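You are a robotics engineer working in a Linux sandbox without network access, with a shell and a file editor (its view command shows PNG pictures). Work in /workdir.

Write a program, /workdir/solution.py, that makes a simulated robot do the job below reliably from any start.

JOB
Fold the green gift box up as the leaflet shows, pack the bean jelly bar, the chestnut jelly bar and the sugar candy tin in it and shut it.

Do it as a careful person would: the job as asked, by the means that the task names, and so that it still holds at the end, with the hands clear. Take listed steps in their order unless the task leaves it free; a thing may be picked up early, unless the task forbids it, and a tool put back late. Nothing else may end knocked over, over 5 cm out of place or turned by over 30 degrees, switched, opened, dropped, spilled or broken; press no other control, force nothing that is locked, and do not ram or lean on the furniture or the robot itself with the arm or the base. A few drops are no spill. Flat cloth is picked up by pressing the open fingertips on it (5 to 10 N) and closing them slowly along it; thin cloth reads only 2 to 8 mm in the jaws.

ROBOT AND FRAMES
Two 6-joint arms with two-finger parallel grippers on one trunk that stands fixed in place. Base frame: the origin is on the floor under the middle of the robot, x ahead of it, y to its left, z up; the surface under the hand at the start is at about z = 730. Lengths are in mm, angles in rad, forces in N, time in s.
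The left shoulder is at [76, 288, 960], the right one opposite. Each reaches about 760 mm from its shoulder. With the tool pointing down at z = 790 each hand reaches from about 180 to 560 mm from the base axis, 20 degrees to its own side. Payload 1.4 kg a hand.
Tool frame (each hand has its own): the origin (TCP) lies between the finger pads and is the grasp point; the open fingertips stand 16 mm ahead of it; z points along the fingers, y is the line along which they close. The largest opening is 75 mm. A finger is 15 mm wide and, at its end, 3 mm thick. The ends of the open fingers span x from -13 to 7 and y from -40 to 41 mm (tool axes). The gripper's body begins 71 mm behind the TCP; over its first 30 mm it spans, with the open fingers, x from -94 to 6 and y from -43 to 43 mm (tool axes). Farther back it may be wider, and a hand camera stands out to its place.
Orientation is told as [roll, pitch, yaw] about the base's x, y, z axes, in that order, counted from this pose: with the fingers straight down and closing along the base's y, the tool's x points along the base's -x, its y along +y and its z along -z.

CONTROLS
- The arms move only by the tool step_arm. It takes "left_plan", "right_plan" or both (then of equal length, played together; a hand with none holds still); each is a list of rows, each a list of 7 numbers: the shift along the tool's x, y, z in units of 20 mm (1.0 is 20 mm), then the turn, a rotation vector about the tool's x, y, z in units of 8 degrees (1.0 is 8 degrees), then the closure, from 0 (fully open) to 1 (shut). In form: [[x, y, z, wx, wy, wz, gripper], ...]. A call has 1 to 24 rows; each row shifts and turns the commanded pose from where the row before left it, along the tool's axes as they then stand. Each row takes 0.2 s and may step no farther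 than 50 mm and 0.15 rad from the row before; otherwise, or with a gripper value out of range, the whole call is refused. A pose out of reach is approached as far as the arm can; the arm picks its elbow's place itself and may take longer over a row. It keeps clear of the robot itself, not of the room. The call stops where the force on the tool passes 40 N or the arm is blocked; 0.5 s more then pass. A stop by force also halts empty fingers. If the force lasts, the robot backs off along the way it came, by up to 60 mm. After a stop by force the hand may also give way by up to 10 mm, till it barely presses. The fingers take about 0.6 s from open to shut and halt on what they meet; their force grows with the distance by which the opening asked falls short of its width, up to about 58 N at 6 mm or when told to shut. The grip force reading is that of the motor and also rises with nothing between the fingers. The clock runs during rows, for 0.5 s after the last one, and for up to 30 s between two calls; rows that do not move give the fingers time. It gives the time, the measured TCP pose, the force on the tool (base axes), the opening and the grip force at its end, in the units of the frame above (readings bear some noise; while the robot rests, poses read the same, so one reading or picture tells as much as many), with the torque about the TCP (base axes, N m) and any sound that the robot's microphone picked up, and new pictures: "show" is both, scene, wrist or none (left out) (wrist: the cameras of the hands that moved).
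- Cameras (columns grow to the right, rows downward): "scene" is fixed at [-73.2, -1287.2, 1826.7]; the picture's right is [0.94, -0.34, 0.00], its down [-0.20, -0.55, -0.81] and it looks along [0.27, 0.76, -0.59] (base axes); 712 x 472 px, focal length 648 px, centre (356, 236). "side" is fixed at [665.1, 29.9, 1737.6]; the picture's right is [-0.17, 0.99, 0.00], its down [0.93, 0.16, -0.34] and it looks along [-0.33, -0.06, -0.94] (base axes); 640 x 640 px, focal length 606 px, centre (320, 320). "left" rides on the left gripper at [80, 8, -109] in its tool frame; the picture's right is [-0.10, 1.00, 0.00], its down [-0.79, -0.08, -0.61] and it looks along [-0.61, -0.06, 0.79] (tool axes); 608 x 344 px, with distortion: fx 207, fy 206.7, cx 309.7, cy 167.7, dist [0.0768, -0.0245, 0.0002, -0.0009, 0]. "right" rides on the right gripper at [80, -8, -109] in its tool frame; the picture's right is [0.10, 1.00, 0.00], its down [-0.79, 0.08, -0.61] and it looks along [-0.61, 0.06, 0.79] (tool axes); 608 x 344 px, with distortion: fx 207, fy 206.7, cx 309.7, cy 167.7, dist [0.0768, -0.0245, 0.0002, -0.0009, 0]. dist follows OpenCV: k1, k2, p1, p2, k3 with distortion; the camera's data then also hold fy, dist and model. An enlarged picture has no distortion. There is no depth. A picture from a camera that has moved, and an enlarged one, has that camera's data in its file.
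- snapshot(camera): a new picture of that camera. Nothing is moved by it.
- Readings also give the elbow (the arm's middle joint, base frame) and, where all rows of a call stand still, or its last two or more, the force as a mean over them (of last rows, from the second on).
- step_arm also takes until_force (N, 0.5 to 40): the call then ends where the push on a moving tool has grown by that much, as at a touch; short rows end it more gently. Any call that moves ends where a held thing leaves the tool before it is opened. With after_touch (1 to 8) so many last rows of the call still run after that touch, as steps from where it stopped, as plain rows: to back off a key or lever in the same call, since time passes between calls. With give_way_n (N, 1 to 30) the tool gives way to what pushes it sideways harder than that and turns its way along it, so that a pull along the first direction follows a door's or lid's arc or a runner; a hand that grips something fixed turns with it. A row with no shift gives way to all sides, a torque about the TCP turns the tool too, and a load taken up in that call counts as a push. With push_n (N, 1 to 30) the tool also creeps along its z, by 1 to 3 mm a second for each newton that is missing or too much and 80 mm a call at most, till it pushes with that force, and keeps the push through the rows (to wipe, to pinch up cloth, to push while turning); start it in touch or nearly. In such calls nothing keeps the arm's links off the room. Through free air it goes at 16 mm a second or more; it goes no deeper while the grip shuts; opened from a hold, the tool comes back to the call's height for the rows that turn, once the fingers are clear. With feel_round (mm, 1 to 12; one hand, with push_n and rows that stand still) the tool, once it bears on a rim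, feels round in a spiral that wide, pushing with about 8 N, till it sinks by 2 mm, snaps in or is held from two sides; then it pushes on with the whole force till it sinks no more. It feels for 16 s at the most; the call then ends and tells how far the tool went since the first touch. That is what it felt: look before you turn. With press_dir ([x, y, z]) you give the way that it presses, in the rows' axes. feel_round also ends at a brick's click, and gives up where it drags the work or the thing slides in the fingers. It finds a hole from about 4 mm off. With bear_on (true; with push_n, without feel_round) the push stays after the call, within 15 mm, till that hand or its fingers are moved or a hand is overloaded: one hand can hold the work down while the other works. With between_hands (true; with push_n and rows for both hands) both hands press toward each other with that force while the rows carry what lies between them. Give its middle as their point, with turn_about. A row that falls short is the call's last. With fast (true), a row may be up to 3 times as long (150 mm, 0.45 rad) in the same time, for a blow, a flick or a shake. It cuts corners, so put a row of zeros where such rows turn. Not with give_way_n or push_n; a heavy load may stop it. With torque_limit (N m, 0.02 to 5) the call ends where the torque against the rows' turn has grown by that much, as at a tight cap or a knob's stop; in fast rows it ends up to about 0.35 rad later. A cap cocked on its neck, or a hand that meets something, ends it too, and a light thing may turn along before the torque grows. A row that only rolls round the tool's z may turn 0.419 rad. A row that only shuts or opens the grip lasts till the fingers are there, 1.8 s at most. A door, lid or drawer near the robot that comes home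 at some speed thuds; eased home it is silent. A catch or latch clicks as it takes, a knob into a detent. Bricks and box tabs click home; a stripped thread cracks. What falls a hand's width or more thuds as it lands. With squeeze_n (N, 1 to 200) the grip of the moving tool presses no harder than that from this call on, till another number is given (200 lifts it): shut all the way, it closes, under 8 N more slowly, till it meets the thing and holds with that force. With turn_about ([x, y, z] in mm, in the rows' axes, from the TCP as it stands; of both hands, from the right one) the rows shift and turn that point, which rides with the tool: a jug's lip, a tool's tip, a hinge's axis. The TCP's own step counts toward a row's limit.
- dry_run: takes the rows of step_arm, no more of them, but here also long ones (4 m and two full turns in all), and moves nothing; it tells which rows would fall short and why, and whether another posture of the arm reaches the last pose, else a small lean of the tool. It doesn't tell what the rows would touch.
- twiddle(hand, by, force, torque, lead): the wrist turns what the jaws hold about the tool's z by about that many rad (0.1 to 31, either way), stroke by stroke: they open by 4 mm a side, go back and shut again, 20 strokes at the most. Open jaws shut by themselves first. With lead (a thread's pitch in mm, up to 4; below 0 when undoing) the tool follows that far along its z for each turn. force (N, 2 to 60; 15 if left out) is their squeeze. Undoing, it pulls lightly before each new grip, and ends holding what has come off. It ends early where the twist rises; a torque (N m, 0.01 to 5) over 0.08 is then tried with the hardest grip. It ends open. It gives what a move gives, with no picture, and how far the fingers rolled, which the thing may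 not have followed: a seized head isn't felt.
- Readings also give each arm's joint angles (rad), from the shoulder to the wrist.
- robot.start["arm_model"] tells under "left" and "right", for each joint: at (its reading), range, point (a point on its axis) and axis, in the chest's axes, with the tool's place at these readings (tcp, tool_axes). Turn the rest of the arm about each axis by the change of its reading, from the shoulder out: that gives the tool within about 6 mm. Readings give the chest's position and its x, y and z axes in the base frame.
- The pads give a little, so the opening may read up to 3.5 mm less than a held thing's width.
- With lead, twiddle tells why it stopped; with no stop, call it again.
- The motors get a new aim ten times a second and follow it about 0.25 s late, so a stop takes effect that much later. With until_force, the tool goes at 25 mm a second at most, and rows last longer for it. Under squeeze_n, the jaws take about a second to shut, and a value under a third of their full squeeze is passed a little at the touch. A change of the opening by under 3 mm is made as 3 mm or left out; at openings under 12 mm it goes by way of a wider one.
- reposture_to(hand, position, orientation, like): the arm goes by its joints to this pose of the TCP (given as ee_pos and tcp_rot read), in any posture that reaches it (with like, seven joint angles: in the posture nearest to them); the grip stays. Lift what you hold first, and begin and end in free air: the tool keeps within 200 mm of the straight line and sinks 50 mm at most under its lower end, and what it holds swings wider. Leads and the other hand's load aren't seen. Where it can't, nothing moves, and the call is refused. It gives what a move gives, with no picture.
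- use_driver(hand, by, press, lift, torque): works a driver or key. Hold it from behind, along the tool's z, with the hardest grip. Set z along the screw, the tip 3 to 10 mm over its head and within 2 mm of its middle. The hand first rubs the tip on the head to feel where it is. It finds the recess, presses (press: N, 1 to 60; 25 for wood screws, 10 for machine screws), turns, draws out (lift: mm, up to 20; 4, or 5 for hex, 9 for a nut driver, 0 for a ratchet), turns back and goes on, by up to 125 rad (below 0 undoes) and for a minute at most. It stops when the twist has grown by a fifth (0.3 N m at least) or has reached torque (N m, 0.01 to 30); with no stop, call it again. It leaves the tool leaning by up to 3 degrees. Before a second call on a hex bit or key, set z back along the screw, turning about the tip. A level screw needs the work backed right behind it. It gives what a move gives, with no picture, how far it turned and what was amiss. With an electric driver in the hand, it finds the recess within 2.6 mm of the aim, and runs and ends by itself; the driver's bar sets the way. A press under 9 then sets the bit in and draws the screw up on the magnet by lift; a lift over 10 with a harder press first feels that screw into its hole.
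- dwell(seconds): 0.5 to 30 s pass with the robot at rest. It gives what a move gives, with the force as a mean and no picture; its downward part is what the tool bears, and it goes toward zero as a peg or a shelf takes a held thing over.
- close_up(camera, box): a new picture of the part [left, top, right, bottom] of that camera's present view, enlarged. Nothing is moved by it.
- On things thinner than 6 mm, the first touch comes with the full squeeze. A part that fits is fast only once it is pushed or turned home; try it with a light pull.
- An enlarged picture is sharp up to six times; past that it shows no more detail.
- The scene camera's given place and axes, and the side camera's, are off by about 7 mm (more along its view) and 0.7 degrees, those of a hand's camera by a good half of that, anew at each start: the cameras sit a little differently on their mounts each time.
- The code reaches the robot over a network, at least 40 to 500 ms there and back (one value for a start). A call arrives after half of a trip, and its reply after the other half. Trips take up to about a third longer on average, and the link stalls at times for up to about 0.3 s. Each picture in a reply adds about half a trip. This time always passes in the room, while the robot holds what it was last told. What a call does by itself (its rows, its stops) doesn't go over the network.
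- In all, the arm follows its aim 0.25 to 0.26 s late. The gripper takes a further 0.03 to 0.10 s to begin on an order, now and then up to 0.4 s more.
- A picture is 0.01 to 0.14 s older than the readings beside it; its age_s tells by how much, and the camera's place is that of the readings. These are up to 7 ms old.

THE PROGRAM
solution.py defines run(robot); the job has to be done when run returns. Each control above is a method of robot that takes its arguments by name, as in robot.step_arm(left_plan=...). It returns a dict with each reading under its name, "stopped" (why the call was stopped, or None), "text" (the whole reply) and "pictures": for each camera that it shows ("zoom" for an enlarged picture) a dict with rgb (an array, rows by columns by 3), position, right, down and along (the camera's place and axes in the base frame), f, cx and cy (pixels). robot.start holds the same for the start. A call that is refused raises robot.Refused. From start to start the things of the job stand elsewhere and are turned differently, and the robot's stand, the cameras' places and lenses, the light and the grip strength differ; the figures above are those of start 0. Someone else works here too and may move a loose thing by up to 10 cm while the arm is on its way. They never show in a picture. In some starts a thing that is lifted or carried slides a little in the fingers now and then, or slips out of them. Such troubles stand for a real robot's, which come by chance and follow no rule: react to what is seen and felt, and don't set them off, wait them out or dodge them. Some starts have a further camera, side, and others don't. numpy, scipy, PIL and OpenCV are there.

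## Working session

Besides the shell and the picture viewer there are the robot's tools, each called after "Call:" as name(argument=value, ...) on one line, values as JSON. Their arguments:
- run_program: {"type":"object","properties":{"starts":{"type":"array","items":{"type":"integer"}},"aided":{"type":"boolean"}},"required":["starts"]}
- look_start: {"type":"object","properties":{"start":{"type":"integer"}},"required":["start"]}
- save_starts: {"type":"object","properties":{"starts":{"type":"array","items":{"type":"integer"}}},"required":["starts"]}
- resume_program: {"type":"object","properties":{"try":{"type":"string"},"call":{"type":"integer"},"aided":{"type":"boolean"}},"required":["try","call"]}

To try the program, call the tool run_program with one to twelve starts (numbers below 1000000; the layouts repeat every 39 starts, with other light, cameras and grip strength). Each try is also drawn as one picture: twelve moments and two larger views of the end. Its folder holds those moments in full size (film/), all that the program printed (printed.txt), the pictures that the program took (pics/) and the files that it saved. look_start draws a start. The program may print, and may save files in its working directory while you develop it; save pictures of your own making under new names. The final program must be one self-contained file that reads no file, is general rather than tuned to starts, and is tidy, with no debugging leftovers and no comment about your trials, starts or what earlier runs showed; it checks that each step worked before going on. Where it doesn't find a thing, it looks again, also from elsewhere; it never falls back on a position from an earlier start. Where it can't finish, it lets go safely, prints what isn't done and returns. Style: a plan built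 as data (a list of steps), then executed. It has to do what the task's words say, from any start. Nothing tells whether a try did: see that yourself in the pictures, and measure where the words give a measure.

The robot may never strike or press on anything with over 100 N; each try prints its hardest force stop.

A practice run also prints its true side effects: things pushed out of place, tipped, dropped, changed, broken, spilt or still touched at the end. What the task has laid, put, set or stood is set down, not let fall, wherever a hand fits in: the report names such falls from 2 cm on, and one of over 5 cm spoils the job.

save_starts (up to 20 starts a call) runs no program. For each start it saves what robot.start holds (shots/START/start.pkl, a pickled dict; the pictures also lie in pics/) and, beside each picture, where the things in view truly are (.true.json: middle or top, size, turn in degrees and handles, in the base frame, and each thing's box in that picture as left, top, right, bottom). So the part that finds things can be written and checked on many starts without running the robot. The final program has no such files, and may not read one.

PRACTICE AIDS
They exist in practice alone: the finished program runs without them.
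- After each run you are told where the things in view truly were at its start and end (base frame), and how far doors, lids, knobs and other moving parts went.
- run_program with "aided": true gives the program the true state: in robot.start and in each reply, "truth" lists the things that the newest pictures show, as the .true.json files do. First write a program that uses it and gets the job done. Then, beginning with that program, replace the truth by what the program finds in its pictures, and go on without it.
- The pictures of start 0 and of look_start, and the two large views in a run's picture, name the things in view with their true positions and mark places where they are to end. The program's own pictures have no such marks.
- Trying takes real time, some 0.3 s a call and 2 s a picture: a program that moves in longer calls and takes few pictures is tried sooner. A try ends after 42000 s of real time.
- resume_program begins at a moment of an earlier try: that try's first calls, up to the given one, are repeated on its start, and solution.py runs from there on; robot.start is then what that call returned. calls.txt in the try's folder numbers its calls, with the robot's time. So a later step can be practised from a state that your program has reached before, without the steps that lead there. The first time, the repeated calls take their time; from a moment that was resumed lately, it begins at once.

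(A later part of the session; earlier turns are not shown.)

Call:
run_program(starts=[39,41,42,49,55,57,59,60], aided=true)

```text
start 39: the program ran to its end; ended at 1365 s after 556 calls; force stops 0; side effects: none; picture: runs/088_start39/film.png
truly, at the start (base frame, mm): green gift box middle [442.0, -143.0, 731.0], turned -87.0 degrees; bean jelly bar middle [308.0, 119.0, 739.0], turned 151.0 degrees; green gift box inside top [444.0, -143.0, 733.0], turned -87.0 degrees; chestnut jelly bar middle [394.0, 86.0, 739.0], turned -92.0 degrees; sugar candy tin middle [454.0, -329.0, 739.0], turned -21.0 degrees; green gift box right front ear middle [367.0, -249.0, 731.0], turned to -0.0 degrees (shut 90.0, open 0.0); green gift box right side middle [448.0, -245.0, 731.0], turned to 0.0 degrees (shut 90.0, open 0.0); green gift box wall top middle [339.0, -148.0, 731.0], turned to -0.0 degrees (shut 90.0, open 0.0); green gift box front wall middle [363.0, -147.0, 731.0], turned to -0.0 degrees (shut 90.0, open 0.0); green gift box inner wall middle [315.0, -150.0, 731.0], turned to 0.0 degrees (shut 90.0, open 0.0); green gift box left front ear middle [356.0, -45.0, 731.0], turned to -0.0 degrees (shut 90.0, open 0.0); green gift box right back ear middle [527.0, -241.0, 731.0], turned to 0.0 degrees (shut 90.0, open 0.0); green gift box left side middle [437.0, -41.0, 731.0], turned to 0.0 degrees (shut 90.0, open 0.0); green gift box back wall middle [522.0, -139.0, 731.0], turned to -0.0 degrees (shut 90.0, open 0.0); green gift box right lid wing middle [604.0, -227.0, 731.0], turned to 0.0 degrees (shut 90.0, open 0.0); green gift box left back ear middle [516.0, -37.0, 731.0], turned to 0.0 degrees (shut 90.0, open 0.0)
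truly, at the end (base frame, mm): green gift box middle [403.0, 99.0, 731.0], turned 168.0 degrees; bean jelly bar middle [425.0, 71.0, 742.0], turned 167.0 degrees; green gift box inside top [403.0, 98.0, 733.0], turned 168.0 degrees; chestnut jelly bar middle [434.0, 111.0, 742.0], turned -13.0 degrees; sugar candy tin middle [365.0, 105.0, 742.0], turned 7.0 degrees; green gift box wall top middle [415.0, 154.0, 772.0], turned to 91.3 degrees (shut 90.0, open 0.0); green gift box lid middle [402.0, 92.0, 770.0], turned to 95.3 degrees (shut 90.0, open 0.0); green gift box inner wall middle [414.0, 150.0, 752.0], turned to 87.7 degrees (shut 90.0, open 0.0); green gift box front wall middle [416.0, 157.0, 752.0], turned to 89.3 degrees (shut 90.0, open 0.0); green gift box lid flap middle [413.0, 146.0, 752.0], turned to 84.1 degrees (shut 90.0, open 0.0); green gift box right lid wing middle [329.0, 110.0, 755.0], turned to 98.6 degrees (shut 90.0, open 0.0); green gift box back wall middle [391.0, 41.0, 752.0], turned to 87.1 degrees (shut 90.0, open 0.0); green gift box left back ear middle [448.0, 32.0, 752.0], turned to 89.3 degrees (shut 90.0, open 0.0); green gift box right side middle [324.0, 117.0, 752.0], turned to 89.7 degrees (shut 90.0, open 0.0); green gift box left front ear middle [470.0, 142.0, 752.0], turned to 89.5 degrees (shut 90.0, open 0.0); green gift box right back ear middle [335.0, 57.0, 752.0], turned to 89.3 degrees (shut 90.0, open 0.0)
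truly, parts that move: green gift box right front ear turns from 90 (shut) to 0 (open) degrees: -0 at the start, -27 to 148.6 on the way, 89.5 at the end; green gift box right side turns from 90 (shut) to 0 (open) degrees: 0 at the start, 0 to 145.6 on the way, 89.7 at the end; green gift box wall top turns from 90 (shut) to 0 (open) degrees: -0 at the start, -0 to 96.5 on the way, 91.3 at the end; green gift box front wall turns from 90 (shut) to 0 (open) degrees: -0 at the start, -0 to 90.6 on the way, 89.3 at the end; green gift box inner wall turns from 90 (shut) to 0 (open) degrees: 0 at the start, 0 to 102.4 on the way, 87.7 at the end; green gift box left front ear turns from 90 (shut) to 0 (open) degrees: -0 at the start, -18.3 to 148.4 on the way, 89.5 at the end; green gift box right back ear turns from 90 (shut) to 0 (open) degrees: 0 at the start, -27 to 155.2 on the way, 89.3 at the end; green gift box left side turns from 90 (shut) to 0 (open) degrees: 0 at the start, 0 to 142.4 on the way, 89.7 at the end

start 41: the program ran to its end; ended at 634 s after 426 calls; force stops 0; side effects: none; picture: runs/088_start41/film.png
truly, at the start (base frame, mm): green gift box middle [261.0, 85.0, 731.0], turned -112.0 degrees; bean jelly bar middle [236.0, 272.0, 739.0], turned -22.0 degrees; green gift box inside top [263.0, 85.0, 733.0], turned -112.0 degrees; chestnut jelly bar middle [360.0, 344.0, 739.0], turned 177.0 degrees; sugar candy tin middle [241.0, -150.0, 739.0], turned -16.0 degrees; green gift box right side middle [222.0, -9.0, 731.0], turned to 0.0 degrees (shut 90.0, open 0.0); green gift box right back ear middle [296.0, -39.0, 731.0], turned to 0.0 degrees (shut 90.0, open 0.0); green gift box back wall middle [335.0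, 55.0, 731.0], turned to -0.0 degrees (shut 90.0, open 0.0); green gift box right front ear middle [147.0, 22.0, 731.0], turned to -0.0 degrees (shut 90.0, open 0.0); green gift box right lid wing middle [371.0, -59.0, 731.0], turned to 0.0 degrees (shut 90.0, open 0.0); green gift box front wall middle [187.0, 116.0, 731.0], turned to -0.0 degrees (shut 90.0, open 0.0); green gift box lid middle [404.0, 27.0, 731.0], turned to -0.0 degrees (shut 90.0, open 0.0); green gift box wall top middle [165.0, 125.0, 731.0], turned to -0.0 degrees (shut 90.0, open 0.0); green gift box inner wall middle [144.0, 134.0, 731.0], turned to -0.0 degrees (shut 90.0, open 0.0); green gift box left side middle [300.0, 180.0, 731.0], turned to 0.0 degrees (shut 90.0, open 0.0); green gift box left back ear middle [373.0, 150.0, 731.0], turned to 0.0 degrees (shut 90.0, open 0.0)
truly, at the end (base frame, mm): green gift box middle [382.0, -10.0, 732.0], turned -164.0 degrees; bean jelly bar middle [300.0, 422.0, 739.0], turned 0.0 degrees; green gift box inside top [383.0, -12.0, 733.0], turned -164.0 degrees; chestnut jelly bar middle [360.0, 344.0, 739.0], turned 177.0 degrees; sugar candy tin middle [177.0, -223.0, 739.0], turned -17.0 degrees; green gift box right lid wing middle [338.0, -186.0, 732.0], turned to 0.1 degrees (shut 90.0, open 0.0); green gift box lid flap middle [445.0, -225.0, 732.0], turned to 0.1 degrees (shut 90.0, open 0.0); green gift box lid middle [426.0, -158.0, 732.0], turned to 0.0 degrees (shut 90.0, open 0.0); green gift box inner wall middle [347.0, 112.0, 732.0], turned to 0.0 degrees (shut 90.0, open 0.0); green gift box right back ear middle [307.0, -115.0, 732.0], turned to 0.1 degrees (shut 90.0, open 0.0); green gift box wall top middle [353.0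, 89.0, 732.0], turned to -0.0 degrees (shut 90.0, open 0.0); green gift box front wall middle [360.0, 66.0, 732.0], turned to -0.0 degrees (shut 90.0, open 0.0); green gift box back wall middle [405.0, -87.0, 732.0], turned to -0.0 degrees (shut 90.0, open 0.0); green gift box left front ear middle [457.0, 97.0, 732.0], turned to 0.0 degrees (shut 90.0, open 0.0); gift box leaflet middle [622.0, 339.0, 863.0], turned -86.0 degrees; green gift box left lid wing middle [515.0, -135.0, 732.0], turned to 0.0 degrees (shut 90.0, open 0.0)
truly, parts that move: green gift box right side turns from 90 (shut) to 0 (open) degrees: 0 at the start, 0 to 0 on the way, 0 at the end; green gift box right back ear turns from 90 (shut) to 0 (open) degrees: 0 at the start, 0 to 0.1 on the way, 0.1 at the end; green gift box back wall turns from 90 (shut) to 0 (open) degrees: -0 at the start, -0 to -0 on the way, -0 at the end; green gift box right front ear turns from 90 (shut) to 0 (open) degrees: -0 at the start, -0 to -0 on the way, 0 at the end; green gift box right lid wing turns from 90 (shut) to 0 (open) degrees: 0 at the start, 0 to 0.1 on the way, 0.1 at the end; green gift box front wall turns from 90 (shut) to 0 (open) degrees: -0 at the start, -0 to -0 on the way, -0 at the end; green gift box lid turns from 90 (shut) to 0 (open) degrees: -0 at the start, -0 to 0.1 on the way, 0 at the end; green gift box wall top turns from 90 (shut) to 0 (open) degrees: -0 at the start, -0 to -0 on the way, -0 at the end
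FAILED find the sugar candy tin

start 42: the program ran to its end; ended at 1178 s after 527 calls; force stops 0; side effects: none; picture: runs/088_start42/film.png
truly, at the start (base frame, mm): green gift box middle [473.0, 74.0, 731.0], turned -113.0 degrees; bean jelly bar middle [447.0, 256.0, 739.0], turned -31.0 degrees; green gift box inside top [474.0, 73.0, 733.0], turned -113.0 degrees; chestnut jelly bar middle [573.0, 282.0, 739.0], turned 89.0 degrees; sugar candy tin middle [448.0, -105.0, 739.0], turned 163.0 degrees; green gift box right front ear middle [358.0, 12.0, 731.0], turned to -0.0 degrees (shut 90.0, open 0.0); green gift box right side middle [433.0, -20.0, 731.0], turned to 0.0 degrees (shut 90.0, open 0.0); green gift box inner wall middle [356.0, 124.0, 731.0], turned to 0.0 degrees (shut 90.0, open 0.0); green gift box left front ear middle [438.0, 199.0, 731.0], turned to -0.0 degrees (shut 90.0, open 0.0); green gift box wall top middle [377.0, 114.0, 731.0], turned to -0.0 degrees (shut 90.0, open 0.0); green gift box front wall middle [399.0, 105.0, 731.0], turned to -0.0 degrees (shut 90.0, open 0.0); green gift box right back ear middle [505.0, -51.0, 731.0], turned to 0.0 degrees (shut 90.0, open 0.0); green gift box left side middle [513.0, 168.0, 731.0], turned to 0.0 degrees (shut 90.0, open 0.0); green gift box back wall middle [546.0, 42.0, 731.0], turned to -0.0 degrees (shut 90.0, open 0.0); green gift box right lid wing middle [581.0, -73.0, 731.0], turned to 0.0 degrees (shut 90.0, open 0.0); green gift box left back ear middle [586.0, 136.0, 731.0], turned to 0.0 degrees (shut 90.0, open 0.0)
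truly, at the end (base frame, mm): green gift box middle [415.0, 104.0, 731.0], turned 167.0 degrees; bean jelly bar middle [435.0, 74.0, 742.0], turned -14.0 degrees; green gift box inside top [414.0, 102.0, 733.0], turned 167.0 degrees; chestnut jelly bar middle [445.0, 113.0, 742.0], turned -14.0 degrees; sugar candy tin middle [374.0, 110.0, 742.0], turned 145.0 degrees; green gift box wall top middle [428.0, 158.0, 773.0], turned to 83.5 degrees (shut 90.0, open 0.0); green gift box lid middle [413.0, 97.0, 773.0], turned to 92.9 degrees (shut 90.0, open 0.0); green gift box lid flap middle [426.0, 150.0, 757.0], turned to 86.4 degrees (shut 90.0, open 0.0); green gift box right front ear middle [373.0, 171.0, 752.0], turned to 89.5 degrees (shut 90.0, open 0.0); green gift box inner wall middle [427.0, 155.0, 753.0], turned to 95.4 degrees (shut 90.0, open 0.0); green gift box front wall middle [429.0, 162.0, 752.0], turned to 89.3 degrees (shut 90.0, open 0.0); green gift box right lid wing middle [340.0, 117.0, 758.0], turned to 93.9 degrees (shut 90.0, open 0.0); green gift box left back ear middle [459.0, 36.0, 752.0], turned to 89.2 degrees (shut 90.0, open 0.0); green gift box right side middle [335.0, 123.0, 752.0], turned to 89.7 degrees (shut 90.0, open 0.0); green gift box back wall middle [401.0, 45.0, 752.0], turned to 86.9 degrees (shut 90.0, open 0.0); green gift box left front ear middle [482.0, 145.0, 752.0], turned to 89.5 degrees (shut 90.0, open 0.0)
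truly, parts that move: green gift box right front ear turns from 90 (shut) to 0 (open) degrees: -0 at the start, -17.7 to 145.9 on the way, 89.5 at the end; green gift box right side turns from 90 (shut) to 0 (open) degrees: 0 at the start, -0.5 to 142.2 on the way, 89.7 at the end; green gift box inner wall turns from 90 (shut) to 0 (open) degrees: 0 at the start, 0 to 109.3 on the way, 95.4 at the end; green gift box left front ear turns from 90 (shut) to 0 (open) degrees: -0 at the start, -16.8 to 154.4 on the way, 89.5 at the end; green gift box wall top turns from 90 (shut) to 0 (open) degrees: -0 at the start, -0 to 85.7 on the way, 83.5 at the end; green gift box front wall turns from 90 (shut) to 0 (open) degrees: -0 at the start, -0 to 90.6 on the way, 89.3 at the end; green gift box right back ear turns from 90 (shut) to 0 (open) degrees: 0 at the start, -17.7 to 155.9 on the way, 89.3 at the end; green gift box left side turns from 90 (shut) to 0 (open) degrees: 0 at the start, 0 to 141.9 on the way, 89 at the end

start 49: the program ran to its end; ended at 1222 s after 562 calls; force stops 0; side effects: none; picture: runs/088_start49/film.png
truly, at the start (base frame, mm): green gift box middle [486.0, 63.0, 731.0], turned 83.0 degrees; bean jelly bar middle [499.0, 284.0, 739.0], turned -82.0 degrees; green gift box inside top [484.0, 63.0, 733.0], turned 83.0 degrees; chestnut jelly bar middle [592.0, 258.0, 739.0], turned 74.0 degrees; sugar candy tin middle [509.0, -166.0, 739.0], turned 121.0 degrees; green gift box left lid wing middle [319.0, -9.0, 731.0], turned to 0.0 degrees (shut 90.0, open 0.0); green gift box right lid wing middle [342.0, 173.0, 731.0], turned to 0.0 degrees (shut 90.0, open 0.0); green gift box left back ear middle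 [395.0, -28.0, 731.0], turned to 0.0 degrees (shut 90.0, open 0.0); green gift box right back ear middle [420.0, 174.0, 731.0], turned to 0.0 degrees (shut 90.0, open 0.0); green gift box right side middle [498.0, 165.0, 731.0], turned to -0.0 degrees (shut 90.0, open 0.0); green gift box left side middle [474.0, -38.0, 731.0], turned to 0.0 degrees (shut 90.0, open 0.0); green gift box lid middle [333.0, 82.0, 731.0], turned to -0.0 degrees (shut 90.0, open 0.0); green gift box back wall middle [407.0, 73.0, 731.0], turned to -0.0 degrees (shut 90.0, open 0.0); green gift box lid flap middle [263.0, 90.0, 731.0], turned to -0.0 degrees (shut 90.0, open 0.0); green gift box right front ear middle [579.0, 154.0, 731.0], turned to -0.0 degrees (shut 90.0, open 0.0); green gift box left front ear middle [554.0, -48.0, 731.0], turned to -0.0 degrees (shut 90.0, open 0.0)
truly, at the end (base frame, mm): green gift box middle [416.0, 97.0, 731.0], turned 166.0 degrees; bean jelly bar middle [434.0, 68.0, 742.0], turned -15.0 degrees; green gift box inside top [415.0, 96.0, 733.0], turned 166.0 degrees; chestnut jelly bar middle [443.0, 107.0, 742.0], turned 165.0 degrees; sugar candy tin middle [375.0, 102.0, 742.0], turned 97.0 degrees; green gift box wall top middle [430.0, 152.0, 772.0], turned to 93.5 degrees (shut 90.0, open 0.0); green gift box lid middle [414.0, 90.0, 772.0], turned to 93.2 degrees (shut 90.0, open 0.0); green gift box right front ear middle [376.0, 165.0, 752.0], turned to 89.5 degrees (shut 90.0, open 0.0); green gift box lid flap middle [428.0, 144.0, 756.0], turned to 86.1 degrees (shut 90.0, open 0.0); green gift box front wall middle [431.0, 155.0, 752.0], turned to 89.3 degrees (shut 90.0, open 0.0); green gift box inner wall middle [429.0,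 148.0, 752.0], turned to 85.5 degrees (shut 90.0, open 0.0); green gift box right lid wing middle [342.0, 112.0, 757.0], turned to 96.7 degrees (shut 90.0, open 0.0); green gift box left back ear middle [458.0, 29.0, 752.0], turned to 89.3 degrees (shut 90.0, open 0.0); green gift box right side middle [337.0, 118.0, 752.0], turned to 89.7 degrees (shut 90.0, open 0.0); green gift box back wall middle [401.0, 39.0, 752.0], turned to 86.9 degrees (shut 90.0, open 0.0); green gift box left front ear middle [484.0, 138.0, 752.0], turned to 89.5 degrees (shut 90.0, open 0.0)
truly, parts that move: green gift box left lid wing turns from 90 (shut) to 0 (open) degrees: 0 at the start, 0 to 156.4 on the way, 93.7 at the end; green gift box right lid wing turns from 90 (shut) to 0 (open) degrees: 0 at the start, -1.6 to 163.2 on the way, 96.7 at the end; green gift box left back ear turns from 90 (shut) to 0 (open) degrees: 0 at the start, -15 to 146.8 on the way, 89.3 at the end; green gift box right back ear turns from 90 (shut) to 0 (open) degrees: 0 at the start, -12.5 to 153.8 on the way, 89.3 at the end; green gift box right side turns from 90 (shut) to 0 (open) degrees: -0 at the start, -0 to 140.3 on the way, 89.7 at the end; green gift box left side turns from 90 (shut) to 0 (open) degrees: 0 at the start, 0 to 141.4 on the way, 89.7 at the end; green gift box lid turns from 90 (shut) to 0 (open) degrees: -0 at the start, -2.3 to 93.2 on the way, 93.2 at the end; green gift box back wall turns from 90 (shut) to 0 (open) degrees: -0 at the start, -0.2 to 90.6 on the way, 86.9 at the end

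start 55: the program ran to its end; ended at 1401 s after 663 calls; force stops 0; side effects: none; picture: runs/088_start55/film.png
truly, at the start (base frame, mm): green gift box middle [322.0, 27.0, 731.0], turned -109.0 degrees; bean jelly bar middle [241.0, 302.0, 739.0], turned 149.0 degrees; green gift box inside top [324.0, 26.0, 733.0], turned -109.0 degrees; chestnut jelly bar middle [401.0, 359.0, 739.0], turned -171.0 degrees; sugar candy tin middle [350.0, -218.0, 739.0], turned 16.0 degrees; green gift box right side middle [290.0, -70.0, 731.0], turned to 0.0 degrees (shut 90.0, open 0.0); green gift box right front ear middle [213.0, -44.0, 731.0], turned to -0.0 degrees (shut 90.0, open 0.0); green gift box front wall middle [247.0, 52.0, 731.0], turned to -0.0 degrees (shut 90.0, open 0.0); green gift box right back ear middle [365.0, -95.0, 731.0], turned to 0.0 degrees (shut 90.0, open 0.0); green gift box wall top middle [224.0, 60.0, 731.0], turned to -0.0 degrees (shut 90.0, open 0.0); green gift box inner wall middle [202.0, 67.0, 731.0], turned to 0.0 degrees (shut 90.0, open 0.0); green gift box back wall middle [398.0, 1.0, 731.0], turned to -0.0 degrees (shut 90.0, open 0.0); green gift box left front ear middle [278.0, 149.0, 731.0], turned to -0.0 degrees (shut 90.0, open 0.0); green gift box right lid wing middle [441.0, -111.0, 731.0], turned to 0.0 degrees (shut 90.0, open 0.0); green gift box left side middle [355.0, 123.0, 731.0], turned to 0.0 degrees (shut 90.0, open 0.0); green gift box lid middle [469.0, -23.0, 731.0], turned to -0.0 degrees (shut 90.0, open 0.0)
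truly, at the end (base frame, mm): green gift box middle [403.0, 88.0, 731.0], turned -169.0 degrees; bean jelly bar middle [436.0, 72.0, 742.0], turned -168.0 degrees; green gift box inside top [403.0, 86.0, 733.0], turned -169.0 degrees; chestnut jelly bar middle [426.0, 110.0, 742.0], turned -169.0 degrees; sugar candy tin middle [364.0, 76.0, 742.0], turned 26.0 degrees; green gift box wall top middle [392.0, 143.0, 772.0], turned to 92.2 degrees (shut 90.0, open 0.0); green gift box lid flap middle [393.0, 134.0, 756.0], turned to 86.1 degrees (shut 90.0, open 0.0); green gift box front wall middle [391.0, 146.0, 752.0], turned to 89.3 degrees (shut 90.0, open 0.0); green gift box inner wall middle [392.0, 139.0, 752.0], turned to 86.8 degrees (shut 90.0, open 0.0); green gift box lid middle [404.0, 81.0, 772.0], turned to 93.2 degrees (shut 90.0, open 0.0); green gift box back wall middle [414.0, 29.0, 752.0], turned to 86.9 degrees (shut 90.0, open 0.0); green gift box right front ear middle [337.0, 132.0, 752.0], turned to 89.5 degrees (shut 90.0, open 0.0); green gift box left front ear middle [447.0, 153.0, 752.0], turned to 89.5 degrees (shut 90.0, open 0.0); green gift box right back ear middle [357.0, 21.0, 752.0], turned to 89.3 degrees (shut 90.0, open 0.0); green gift box left back ear middle [471.0, 44.0, 752.0], turned to 89.3 degrees (shut 90.0, open 0.0); green gift box right lid wing middle [330.0, 68.0, 758.0], turned to 97.1 degrees (shut 90.0, open 0.0)
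truly, parts that move: green gift box right side turns from 90 (shut) to 0 (open) degrees: 0 at the start, 0 to 144.6 on the way, 89.9 at the end; green gift box right front ear turns from 90 (shut) to 0 (open) degrees: -0 at the start, -24.3 to 143.5 on the way, 89.5 at the end; green gift box front wall turns from 90 (shut) to 0 (open) degrees: -0 at the start, -0 to 90.5 on the way, 89.3 at the end; green gift box right back ear turns from 90 (shut) to 0 (open) degrees: 0 at the start, -24.3 to 157.7 on the way, 89.3 at the end; green gift box wall top turns from 90 (shut) to 0 (open) degrees: -0 at the start, -0 to 93.9 on the way, 92.2 at the end; green gift box inner wall turns from 90 (shut) to 0 (open) degrees: 0 at the start, 0 to 109.4 on the way, 86.8 at the end; green gift box back wall turns from 90 (shut) to 0 (open) degrees: -0 at the start, -0.5 to 90.7 on the way, 86.9 at the end; green gift box left front ear turns from 90 (shut) to 0 (open) degrees: -0 at the start, -8.6 to 150.8 on the way, 89.5 at the end

start 57: the program ran to its end; ended at 1427 s after 564 calls; force stops 0; side effects: none; picture: runs/088_start57/film.png
truly, at the start (base frame, mm): green gift box middle [522.0, 156.0, 731.0], turned -135.0 degrees; bean jelly bar middle [632.0, 342.0, 739.0], turned -128.0 degrees; green gift box inside top [523.0, 155.0, 733.0], turned -135.0 degrees; chestnut jelly bar middle [510.0, 436.0, 739.0], turned 132.0 degrees; sugar candy tin middle [409.0, 4.0, 739.0], turned -54.0 degrees; green gift box inner wall middle [433.0, 247.0, 731.0], turned to 0.0 degrees (shut 90.0, open 0.0); green gift box wall top middle [449.0, 230.0, 731.0], turned to -0.0 degrees (shut 90.0, open 0.0); green gift box front wall middle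 [466.0, 213.0, 731.0], turned to -0.0 degrees (shut 90.0, open 0.0); green gift box left front ear middle [537.0, 286.0, 731.0], turned to -0.0 degrees (shut 90.0, open 0.0); green gift box right front ear middle [393.0, 142.0, 731.0], turned to -0.0 degrees (shut 90.0, open 0.0); green gift box right side middle [450.0, 84.0, 731.0], turned to 0.0 degrees (shut 90.0, open 0.0); green gift box right back ear middle [506.0, 29.0, 731.0], turned to 0.0 degrees (shut 90.0, open 0.0); green gift box left side middle [595.0, 228.0, 731.0], turned to 0.0 degrees (shut 90.0, open 0.0); green gift box right lid wing middle [567.0, -19.0, 731.0], turned to 0.0 degrees (shut 90.0, open 0.0); green gift box back wall middle [578.0, 100.0, 731.0], turned to -0.0 degrees (shut 90.0, open 0.0); green gift box left back ear middle [650.0, 172.0, 731.0], turned to 0.0 degrees (shut 90.0, open 0.0)
truly, at the end (base frame, mm): green gift box middle [421.0, 96.0, 731.0], turned 167.0 degrees; bean jelly bar middle [439.0, 67.0, 742.0], turned 164.0 degrees; green gift box inside top [420.0, 95.0, 733.0], turned 167.0 degrees; sugar candy tin middle [381.0, 103.0, 742.0], turned -79.0 degrees; green gift box wall top middle [434.0, 151.0, 772.0], turned to 92.9 degrees (shut 90.0, open 0.0); green gift box lid middle [419.0, 90.0, 772.0], turned to 93.1 degrees (shut 90.0, open 0.0); green gift box lid flap middle [432.0, 143.0, 756.0], turned to 86.2 degrees (shut 90.0, open 0.0); green gift box right front ear middle [379.0, 164.0, 752.0], turned to 89.5 degrees (shut 90.0, open 0.0); green gift box front wall middle [434.0, 154.0, 752.0], turned to 89.3 degrees (shut 90.0, open 0.0); green gift box inner wall middle [433.0, 147.0, 752.0], turned to 86.2 degrees (shut 90.0, open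 0.0); green gift box right lid wing middle [346.0, 110.0, 758.0], turned to 94.9 degrees (shut 90.0, open 0.0); green gift box left back ear middle [464.0, 28.0, 752.0], turned to 89.3 degrees (shut 90.0, open 0.0); green gift box back wall middle [407.0, 38.0, 752.0], turned to 86.9 degrees (shut 90.0, open 0.0); green gift box right side middle [341.0, 115.0, 752.0], turned to 90.0 degrees (shut 90.0, open 0.0); green gift box left front ear middle [488.0, 138.0, 752.0], turned to 89.5 degrees (shut 90.0, open 0.0); green gift box right back ear middle [351.0, 56.0, 752.0], turned to 89.3 degrees (shut 90.0, open 0.0)
truly, parts that move: green gift box inner wall turns from 90 (shut) to 0 (open) degrees: 0 at the start, 0 to 109.1 on the way, 86.2 at the end; green gift box wall top turns from 90 (shut) to 0 (open) degrees: -0 at the start, -0.1 to 94.5 on the way, 92.9 at the end; green gift box front wall turns from 90 (shut) to 0 (open) degrees: -0 at the start, -0 to 91 on the way, 89.3 at the end; green gift box left front ear turns from 90 (shut) to 0 (open) degrees: -0 at the start, -19.7 to 154.7 on the way, 89.5 at the end; green gift box right front ear turns from 90 (shut) to 0 (open) degrees: -0 at the start, -17.3 to 146.5 on the way, 89.5 at the end; green gift box right side turns from 90 (shut) to 0 (open) degrees: 0 at the start, -0.1 to 142 on the way, 90 at the end; green gift box right back ear turns from 90 (shut) to 0 (open) degrees: 0 at the start, -17.3 to 155.6 on the way, 89.3 at the end; green gift box left side turns from 90 (shut) to 0 (open) degrees: 0 at the start, 0 to 142.9 on the way, 89.6 at the end

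start 59: the program ran to its end; ended at 1221 s after 551 calls; force stops 0; side effects: none; picture: runs/088_start59/film.png
truly, at the start (base frame, mm): green gift box middle [459.0, -96.0, 731.0], turned -71.0 degrees; bean jelly bar middle [498.0, 146.0, 739.0], turned 116.0 degrees; green gift box inside top [460.0, -95.0, 733.0], turned -71.0 degrees; chestnut jelly bar middle [412.0, 231.0, 739.0], turned 1.0 degrees; sugar candy tin middle [383.0, -316.0, 739.0], turned 37.0 degrees; green gift box left front ear middle [348.0, -27.0, 731.0], turned to -0.0 degrees (shut 90.0, open 0.0); green gift box left side middle [425.0, 1.0, 731.0], turned to 0.0 degrees (shut 90.0, open 0.0); green gift box left back ear middle [499.0, 27.0, 731.0], turned to 0.0 degrees (shut 90.0, open 0.0); green gift box inner wall middle [339.0, -138.0, 731.0], turned to 0.0 degrees (shut 90.0, open 0.0); green gift box wall top middle [361.0, -130.0, 731.0], turned to -0.0 degrees (shut 90.0, open 0.0); green gift box front wall middle [383.0, -122.0, 731.0], turned to -0.0 degrees (shut 90.0, open 0.0); green gift box left lid wing middle [576.0, 43.0, 731.0], turned to 0.0 degrees (shut 90.0, open 0.0); green gift box back wall middle [534.0, -69.0, 731.0], turned to -0.0 degrees (shut 90.0, open 0.0); green gift box right front ear middle [416.0, -219.0, 731.0], turned to -0.0 degrees (shut 90.0, open 0.0); green gift box lid middle [604.0, -44.0, 731.0], turned to -0.0 degrees (shut 90.0, open 0.0); green gift box right side middle [493.0, -192.0, 731.0], turned to 0.0 degrees (shut 90.0, open 0.0)
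truly, at the end (base frame, mm): green gift box middle [414.0, 114.0, 731.0], turned 168.0 degrees; bean jelly bar middle [435.0, 85.0, 742.0], turned 168.0 degrees; green gift box inside top [414.0, 113.0, 733.0], turned 168.0 degrees; chestnut jelly bar middle [444.0, 124.0, 742.0], turned -13.0 degrees; sugar candy tin middle [374.0, 119.0, 742.0], turned 50.0 degrees; green gift box wall top middle [426.0, 169.0, 773.0], turned to 90.3 degrees (shut 90.0, open 0.0); green gift box lid middle [413.0, 107.0, 772.0], turned to 93.1 degrees (shut 90.0, open 0.0); green gift box lid flap middle [424.0, 161.0, 756.0], turned to 86.2 degrees (shut 90.0, open 0.0); green gift box right front ear middle [371.0, 181.0, 752.0], turned to 89.5 degrees (shut 90.0, open 0.0); green gift box inner wall middle [425.0, 165.0, 752.0], turned to 88.7 degrees (shut 90.0, open 0.0); green gift box front wall middle [427.0, 172.0, 752.0], turned to 89.2 degrees (shut 90.0, open 0.0); green gift box right lid wing middle [340.0, 126.0, 758.0], turned to 97.2 degrees (shut 90.0, open 0.0); green gift box right side middle [334.0, 132.0, 752.0], turned to 89.3 degrees (shut 90.0, open 0.0); green gift box left back ear middle [459.0, 47.0, 752.0], turned to 89.3 degrees (shut 90.0, open 0.0); green gift box back wall middle [401.0, 56.0, 752.0], turned to 86.9 degrees (shut 90.0, open 0.0); green gift box left front ear middle [481.0, 157.0, 752.0], turned to 89.5 degrees (shut 90.0, open 0.0)
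truly, parts that move: green gift box left front ear turns from 90 (shut) to 0 (open) degrees: -0 at the start, -16.9 to 149 on the way, 89.5 at the end; green gift box left side turns from 90 (shut) to 0 (open) degrees: 0 at the start, 0 to 141.9 on the way, 89.2 at the end; green gift box left back ear turns from 90 (shut) to 0 (open) degrees: 0 at the start, -16.9 to 157.5 on the way, 89.3 at the end; green gift box inner wall turns from 90 (shut) to 0 (open) degrees: 0 at the start, 0 to 109.8 on the way, 88.7 at the end; green gift box wall top turns from 90 (shut) to 0 (open) degrees: -0 at the start, -0.1 to 96.7 on the way, 90.3 at the end; green gift box front wall turns from 90 (shut) to 0 (open) degrees: -0 at the start, -0 to 90.5 on the way, 89.2 at the end; green gift box left lid wing turns from 90 (shut) to 0 (open) degrees: 0 at the start, 0 to 164.8 on the way, 97.6 at the end; green gift box back wall turns from 90 (shut) to 0 (open) degrees: -0 at the start, -0.7 to 90.6 on the way, 86.9 at the end

start 60: the program ran to its end; ended at 1600 s after 654 calls; force stops 0; side effects: none; picture: runs/088_start60/film.png
truly, at the start (base frame, mm): green gift box middle [399.0, -13.0, 731.0], turned -107.0 degrees; bean jelly bar middle [371.0, 216.0, 739.0], turned 82.0 degrees; green gift box inside top [400.0, -13.0, 733.0], turned -107.0 degrees; chestnut jelly bar middle [456.0, 165.0, 739.0], turned 92.0 degrees; sugar candy tin middle [224.0, -105.0, 739.0], turned -75.0 degrees; green gift box right front ear middle [291.0, -86.0, 731.0], turned to -0.0 degrees (shut 90.0, open 0.0); green gift box left front ear middle [351.0, 109.0, 731.0], turned to -0.0 degrees (shut 90.0, open 0.0); green gift box wall top middle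 [300.0, 18.0, 731.0], turned to -0.0 degrees (shut 90.0, open 0.0); green gift box inner wall middle [277.0, 25.0, 731.0], turned to 0.0 degrees (shut 90.0, open 0.0); green gift box right side middle [368.0, -110.0, 731.0], turned to 0.0 degrees (shut 90.0, open 0.0); green gift box front wall middle [322.0, 11.0, 731.0], turned to -0.0 degrees (shut 90.0, open 0.0); green gift box left side middle [429.0, 85.0, 731.0], turned to 0.0 degrees (shut 90.0, open 0.0); green gift box right back ear middle [444.0, -134.0, 731.0], turned to 0.0 degrees (shut 90.0, open 0.0); green gift box back wall middle [475.0, -36.0, 731.0], turned to -0.0 degrees (shut 90.0, open 0.0); green gift box left back ear middle [504.0, 61.0, 731.0], turned to 0.0 degrees (shut 90.0, open 0.0); green gift box right lid wing middle [521.0, -147.0, 731.0], turned to 0.0 degrees (shut 90.0, open 0.0)
truly, at the end (base frame, mm): green gift box middle [416.0, 102.0, 731.0], turned -177.0 degrees; bean jelly bar middle [444.0, 81.0, 742.0], turned 2.0 degrees; green gift box inside top [416.0, 100.0, 733.0], turned -177.0 degrees; chestnut jelly bar middle [443.0, 121.0, 742.0], turned -177.0 degrees; sugar candy tin middle [376.0, 97.0, 742.0], turned -100.0 degrees; green gift box wall top middle [413.0, 158.0, 773.0], turned to 83.8 degrees (shut 90.0, open 0.0); green gift box lid middle [416.0, 95.0, 773.0], turned to 92.8 degrees (shut 90.0, open 0.0); green gift box lid flap middle [413.0, 150.0, 757.0], turned to 86.5 degrees (shut 90.0, open 0.0); green gift box inner wall middle [413.0, 154.0, 753.0], turned to 95.2 degrees (shut 90.0, open 0.0); green gift box front wall middle [413.0, 161.0, 752.0], turned to 89.3 degrees (shut 90.0, open 0.0); green gift box right front ear middle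 [357.0, 155.0, 752.0], turned to 89.5 degrees (shut 90.0, open 0.0); green gift box back wall middle [419.0, 42.0, 752.0], turned to 86.9 degrees (shut 90.0, open 0.0); green gift box right lid wing middle [339.0, 94.0, 758.0], turned to 90.4 degrees (shut 90.0, open 0.0); green gift box left front ear middle [469.0, 161.0, 752.0], turned to 89.5 degrees (shut 90.0, open 0.0); green gift box right side middle [334.0, 98.0, 752.0], turned to 89.9 degrees (shut 90.0, open 0.0); green gift box left back ear middle [477.0, 49.0, 752.0], turned to 89.2 degrees (shut 90.0, open 0.0)
truly, parts that move: green gift box right front ear turns from 90 (shut) to 0 (open) degrees: -0 at the start, -22.6 to 145.5 on the way, 89.5 at the end; green gift box left front ear turns from 90 (shut) to 0 (open) degrees: -0 at the start, -17.2 to 149.5 on the way, 89.5 at the end; green gift box wall top turns from 90 (shut) to 0 (open) degrees: -0 at the start, -0 to 89.6 on the way, 83.8 at the end; green gift box inner wall turns from 90 (shut) to 0 (open) degrees: 0 at the start, 0 to 110.1 on the way, 95.2 at the end; green gift box right side turns from 90 (shut) to 0 (open) degrees: 0 at the start, -0.1 to 143.9 on the way, 89.9 at the end; green gift box front wall turns from 90 (shut) to 0 (open) degrees: -0 at the start, -0 to 90.6 on the way, 89.3 at the end; green gift box left side turns from 90 (shut) to 0 (open) degrees: 0 at the start, 0 to 142 on the way, 89 at the end; green gift box right back ear turns from 90 (shut) to 0 (open) degrees: 0 at the start, -22.6 to 160.3 on the way, 89.3 at the end
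```

```bash
cd /workdir; wc -l src/*.py; ls runs | tail -20
```

```text
  106 src/a_geom.py
  146 src/b_arm.py
  113 src/c_blank.py
  321 src/d_vision.py
  127 src/e_scene.py
  218 src/f_rig.py
  210 src/g_bench.py
  175 src/h_pack.py
  341 src/i_fold.py
  131 src/j_plan.py
 1888 total
084_start20
084_start23
085_start20
086_start20
087_start23
087_start40
087_start44
087_start45
087_start47
087_start48
087_start51
087_start53
088_start39
088_start41
088_start42
088_start49
088_start55
088_start57
088_start59
088_start60
```

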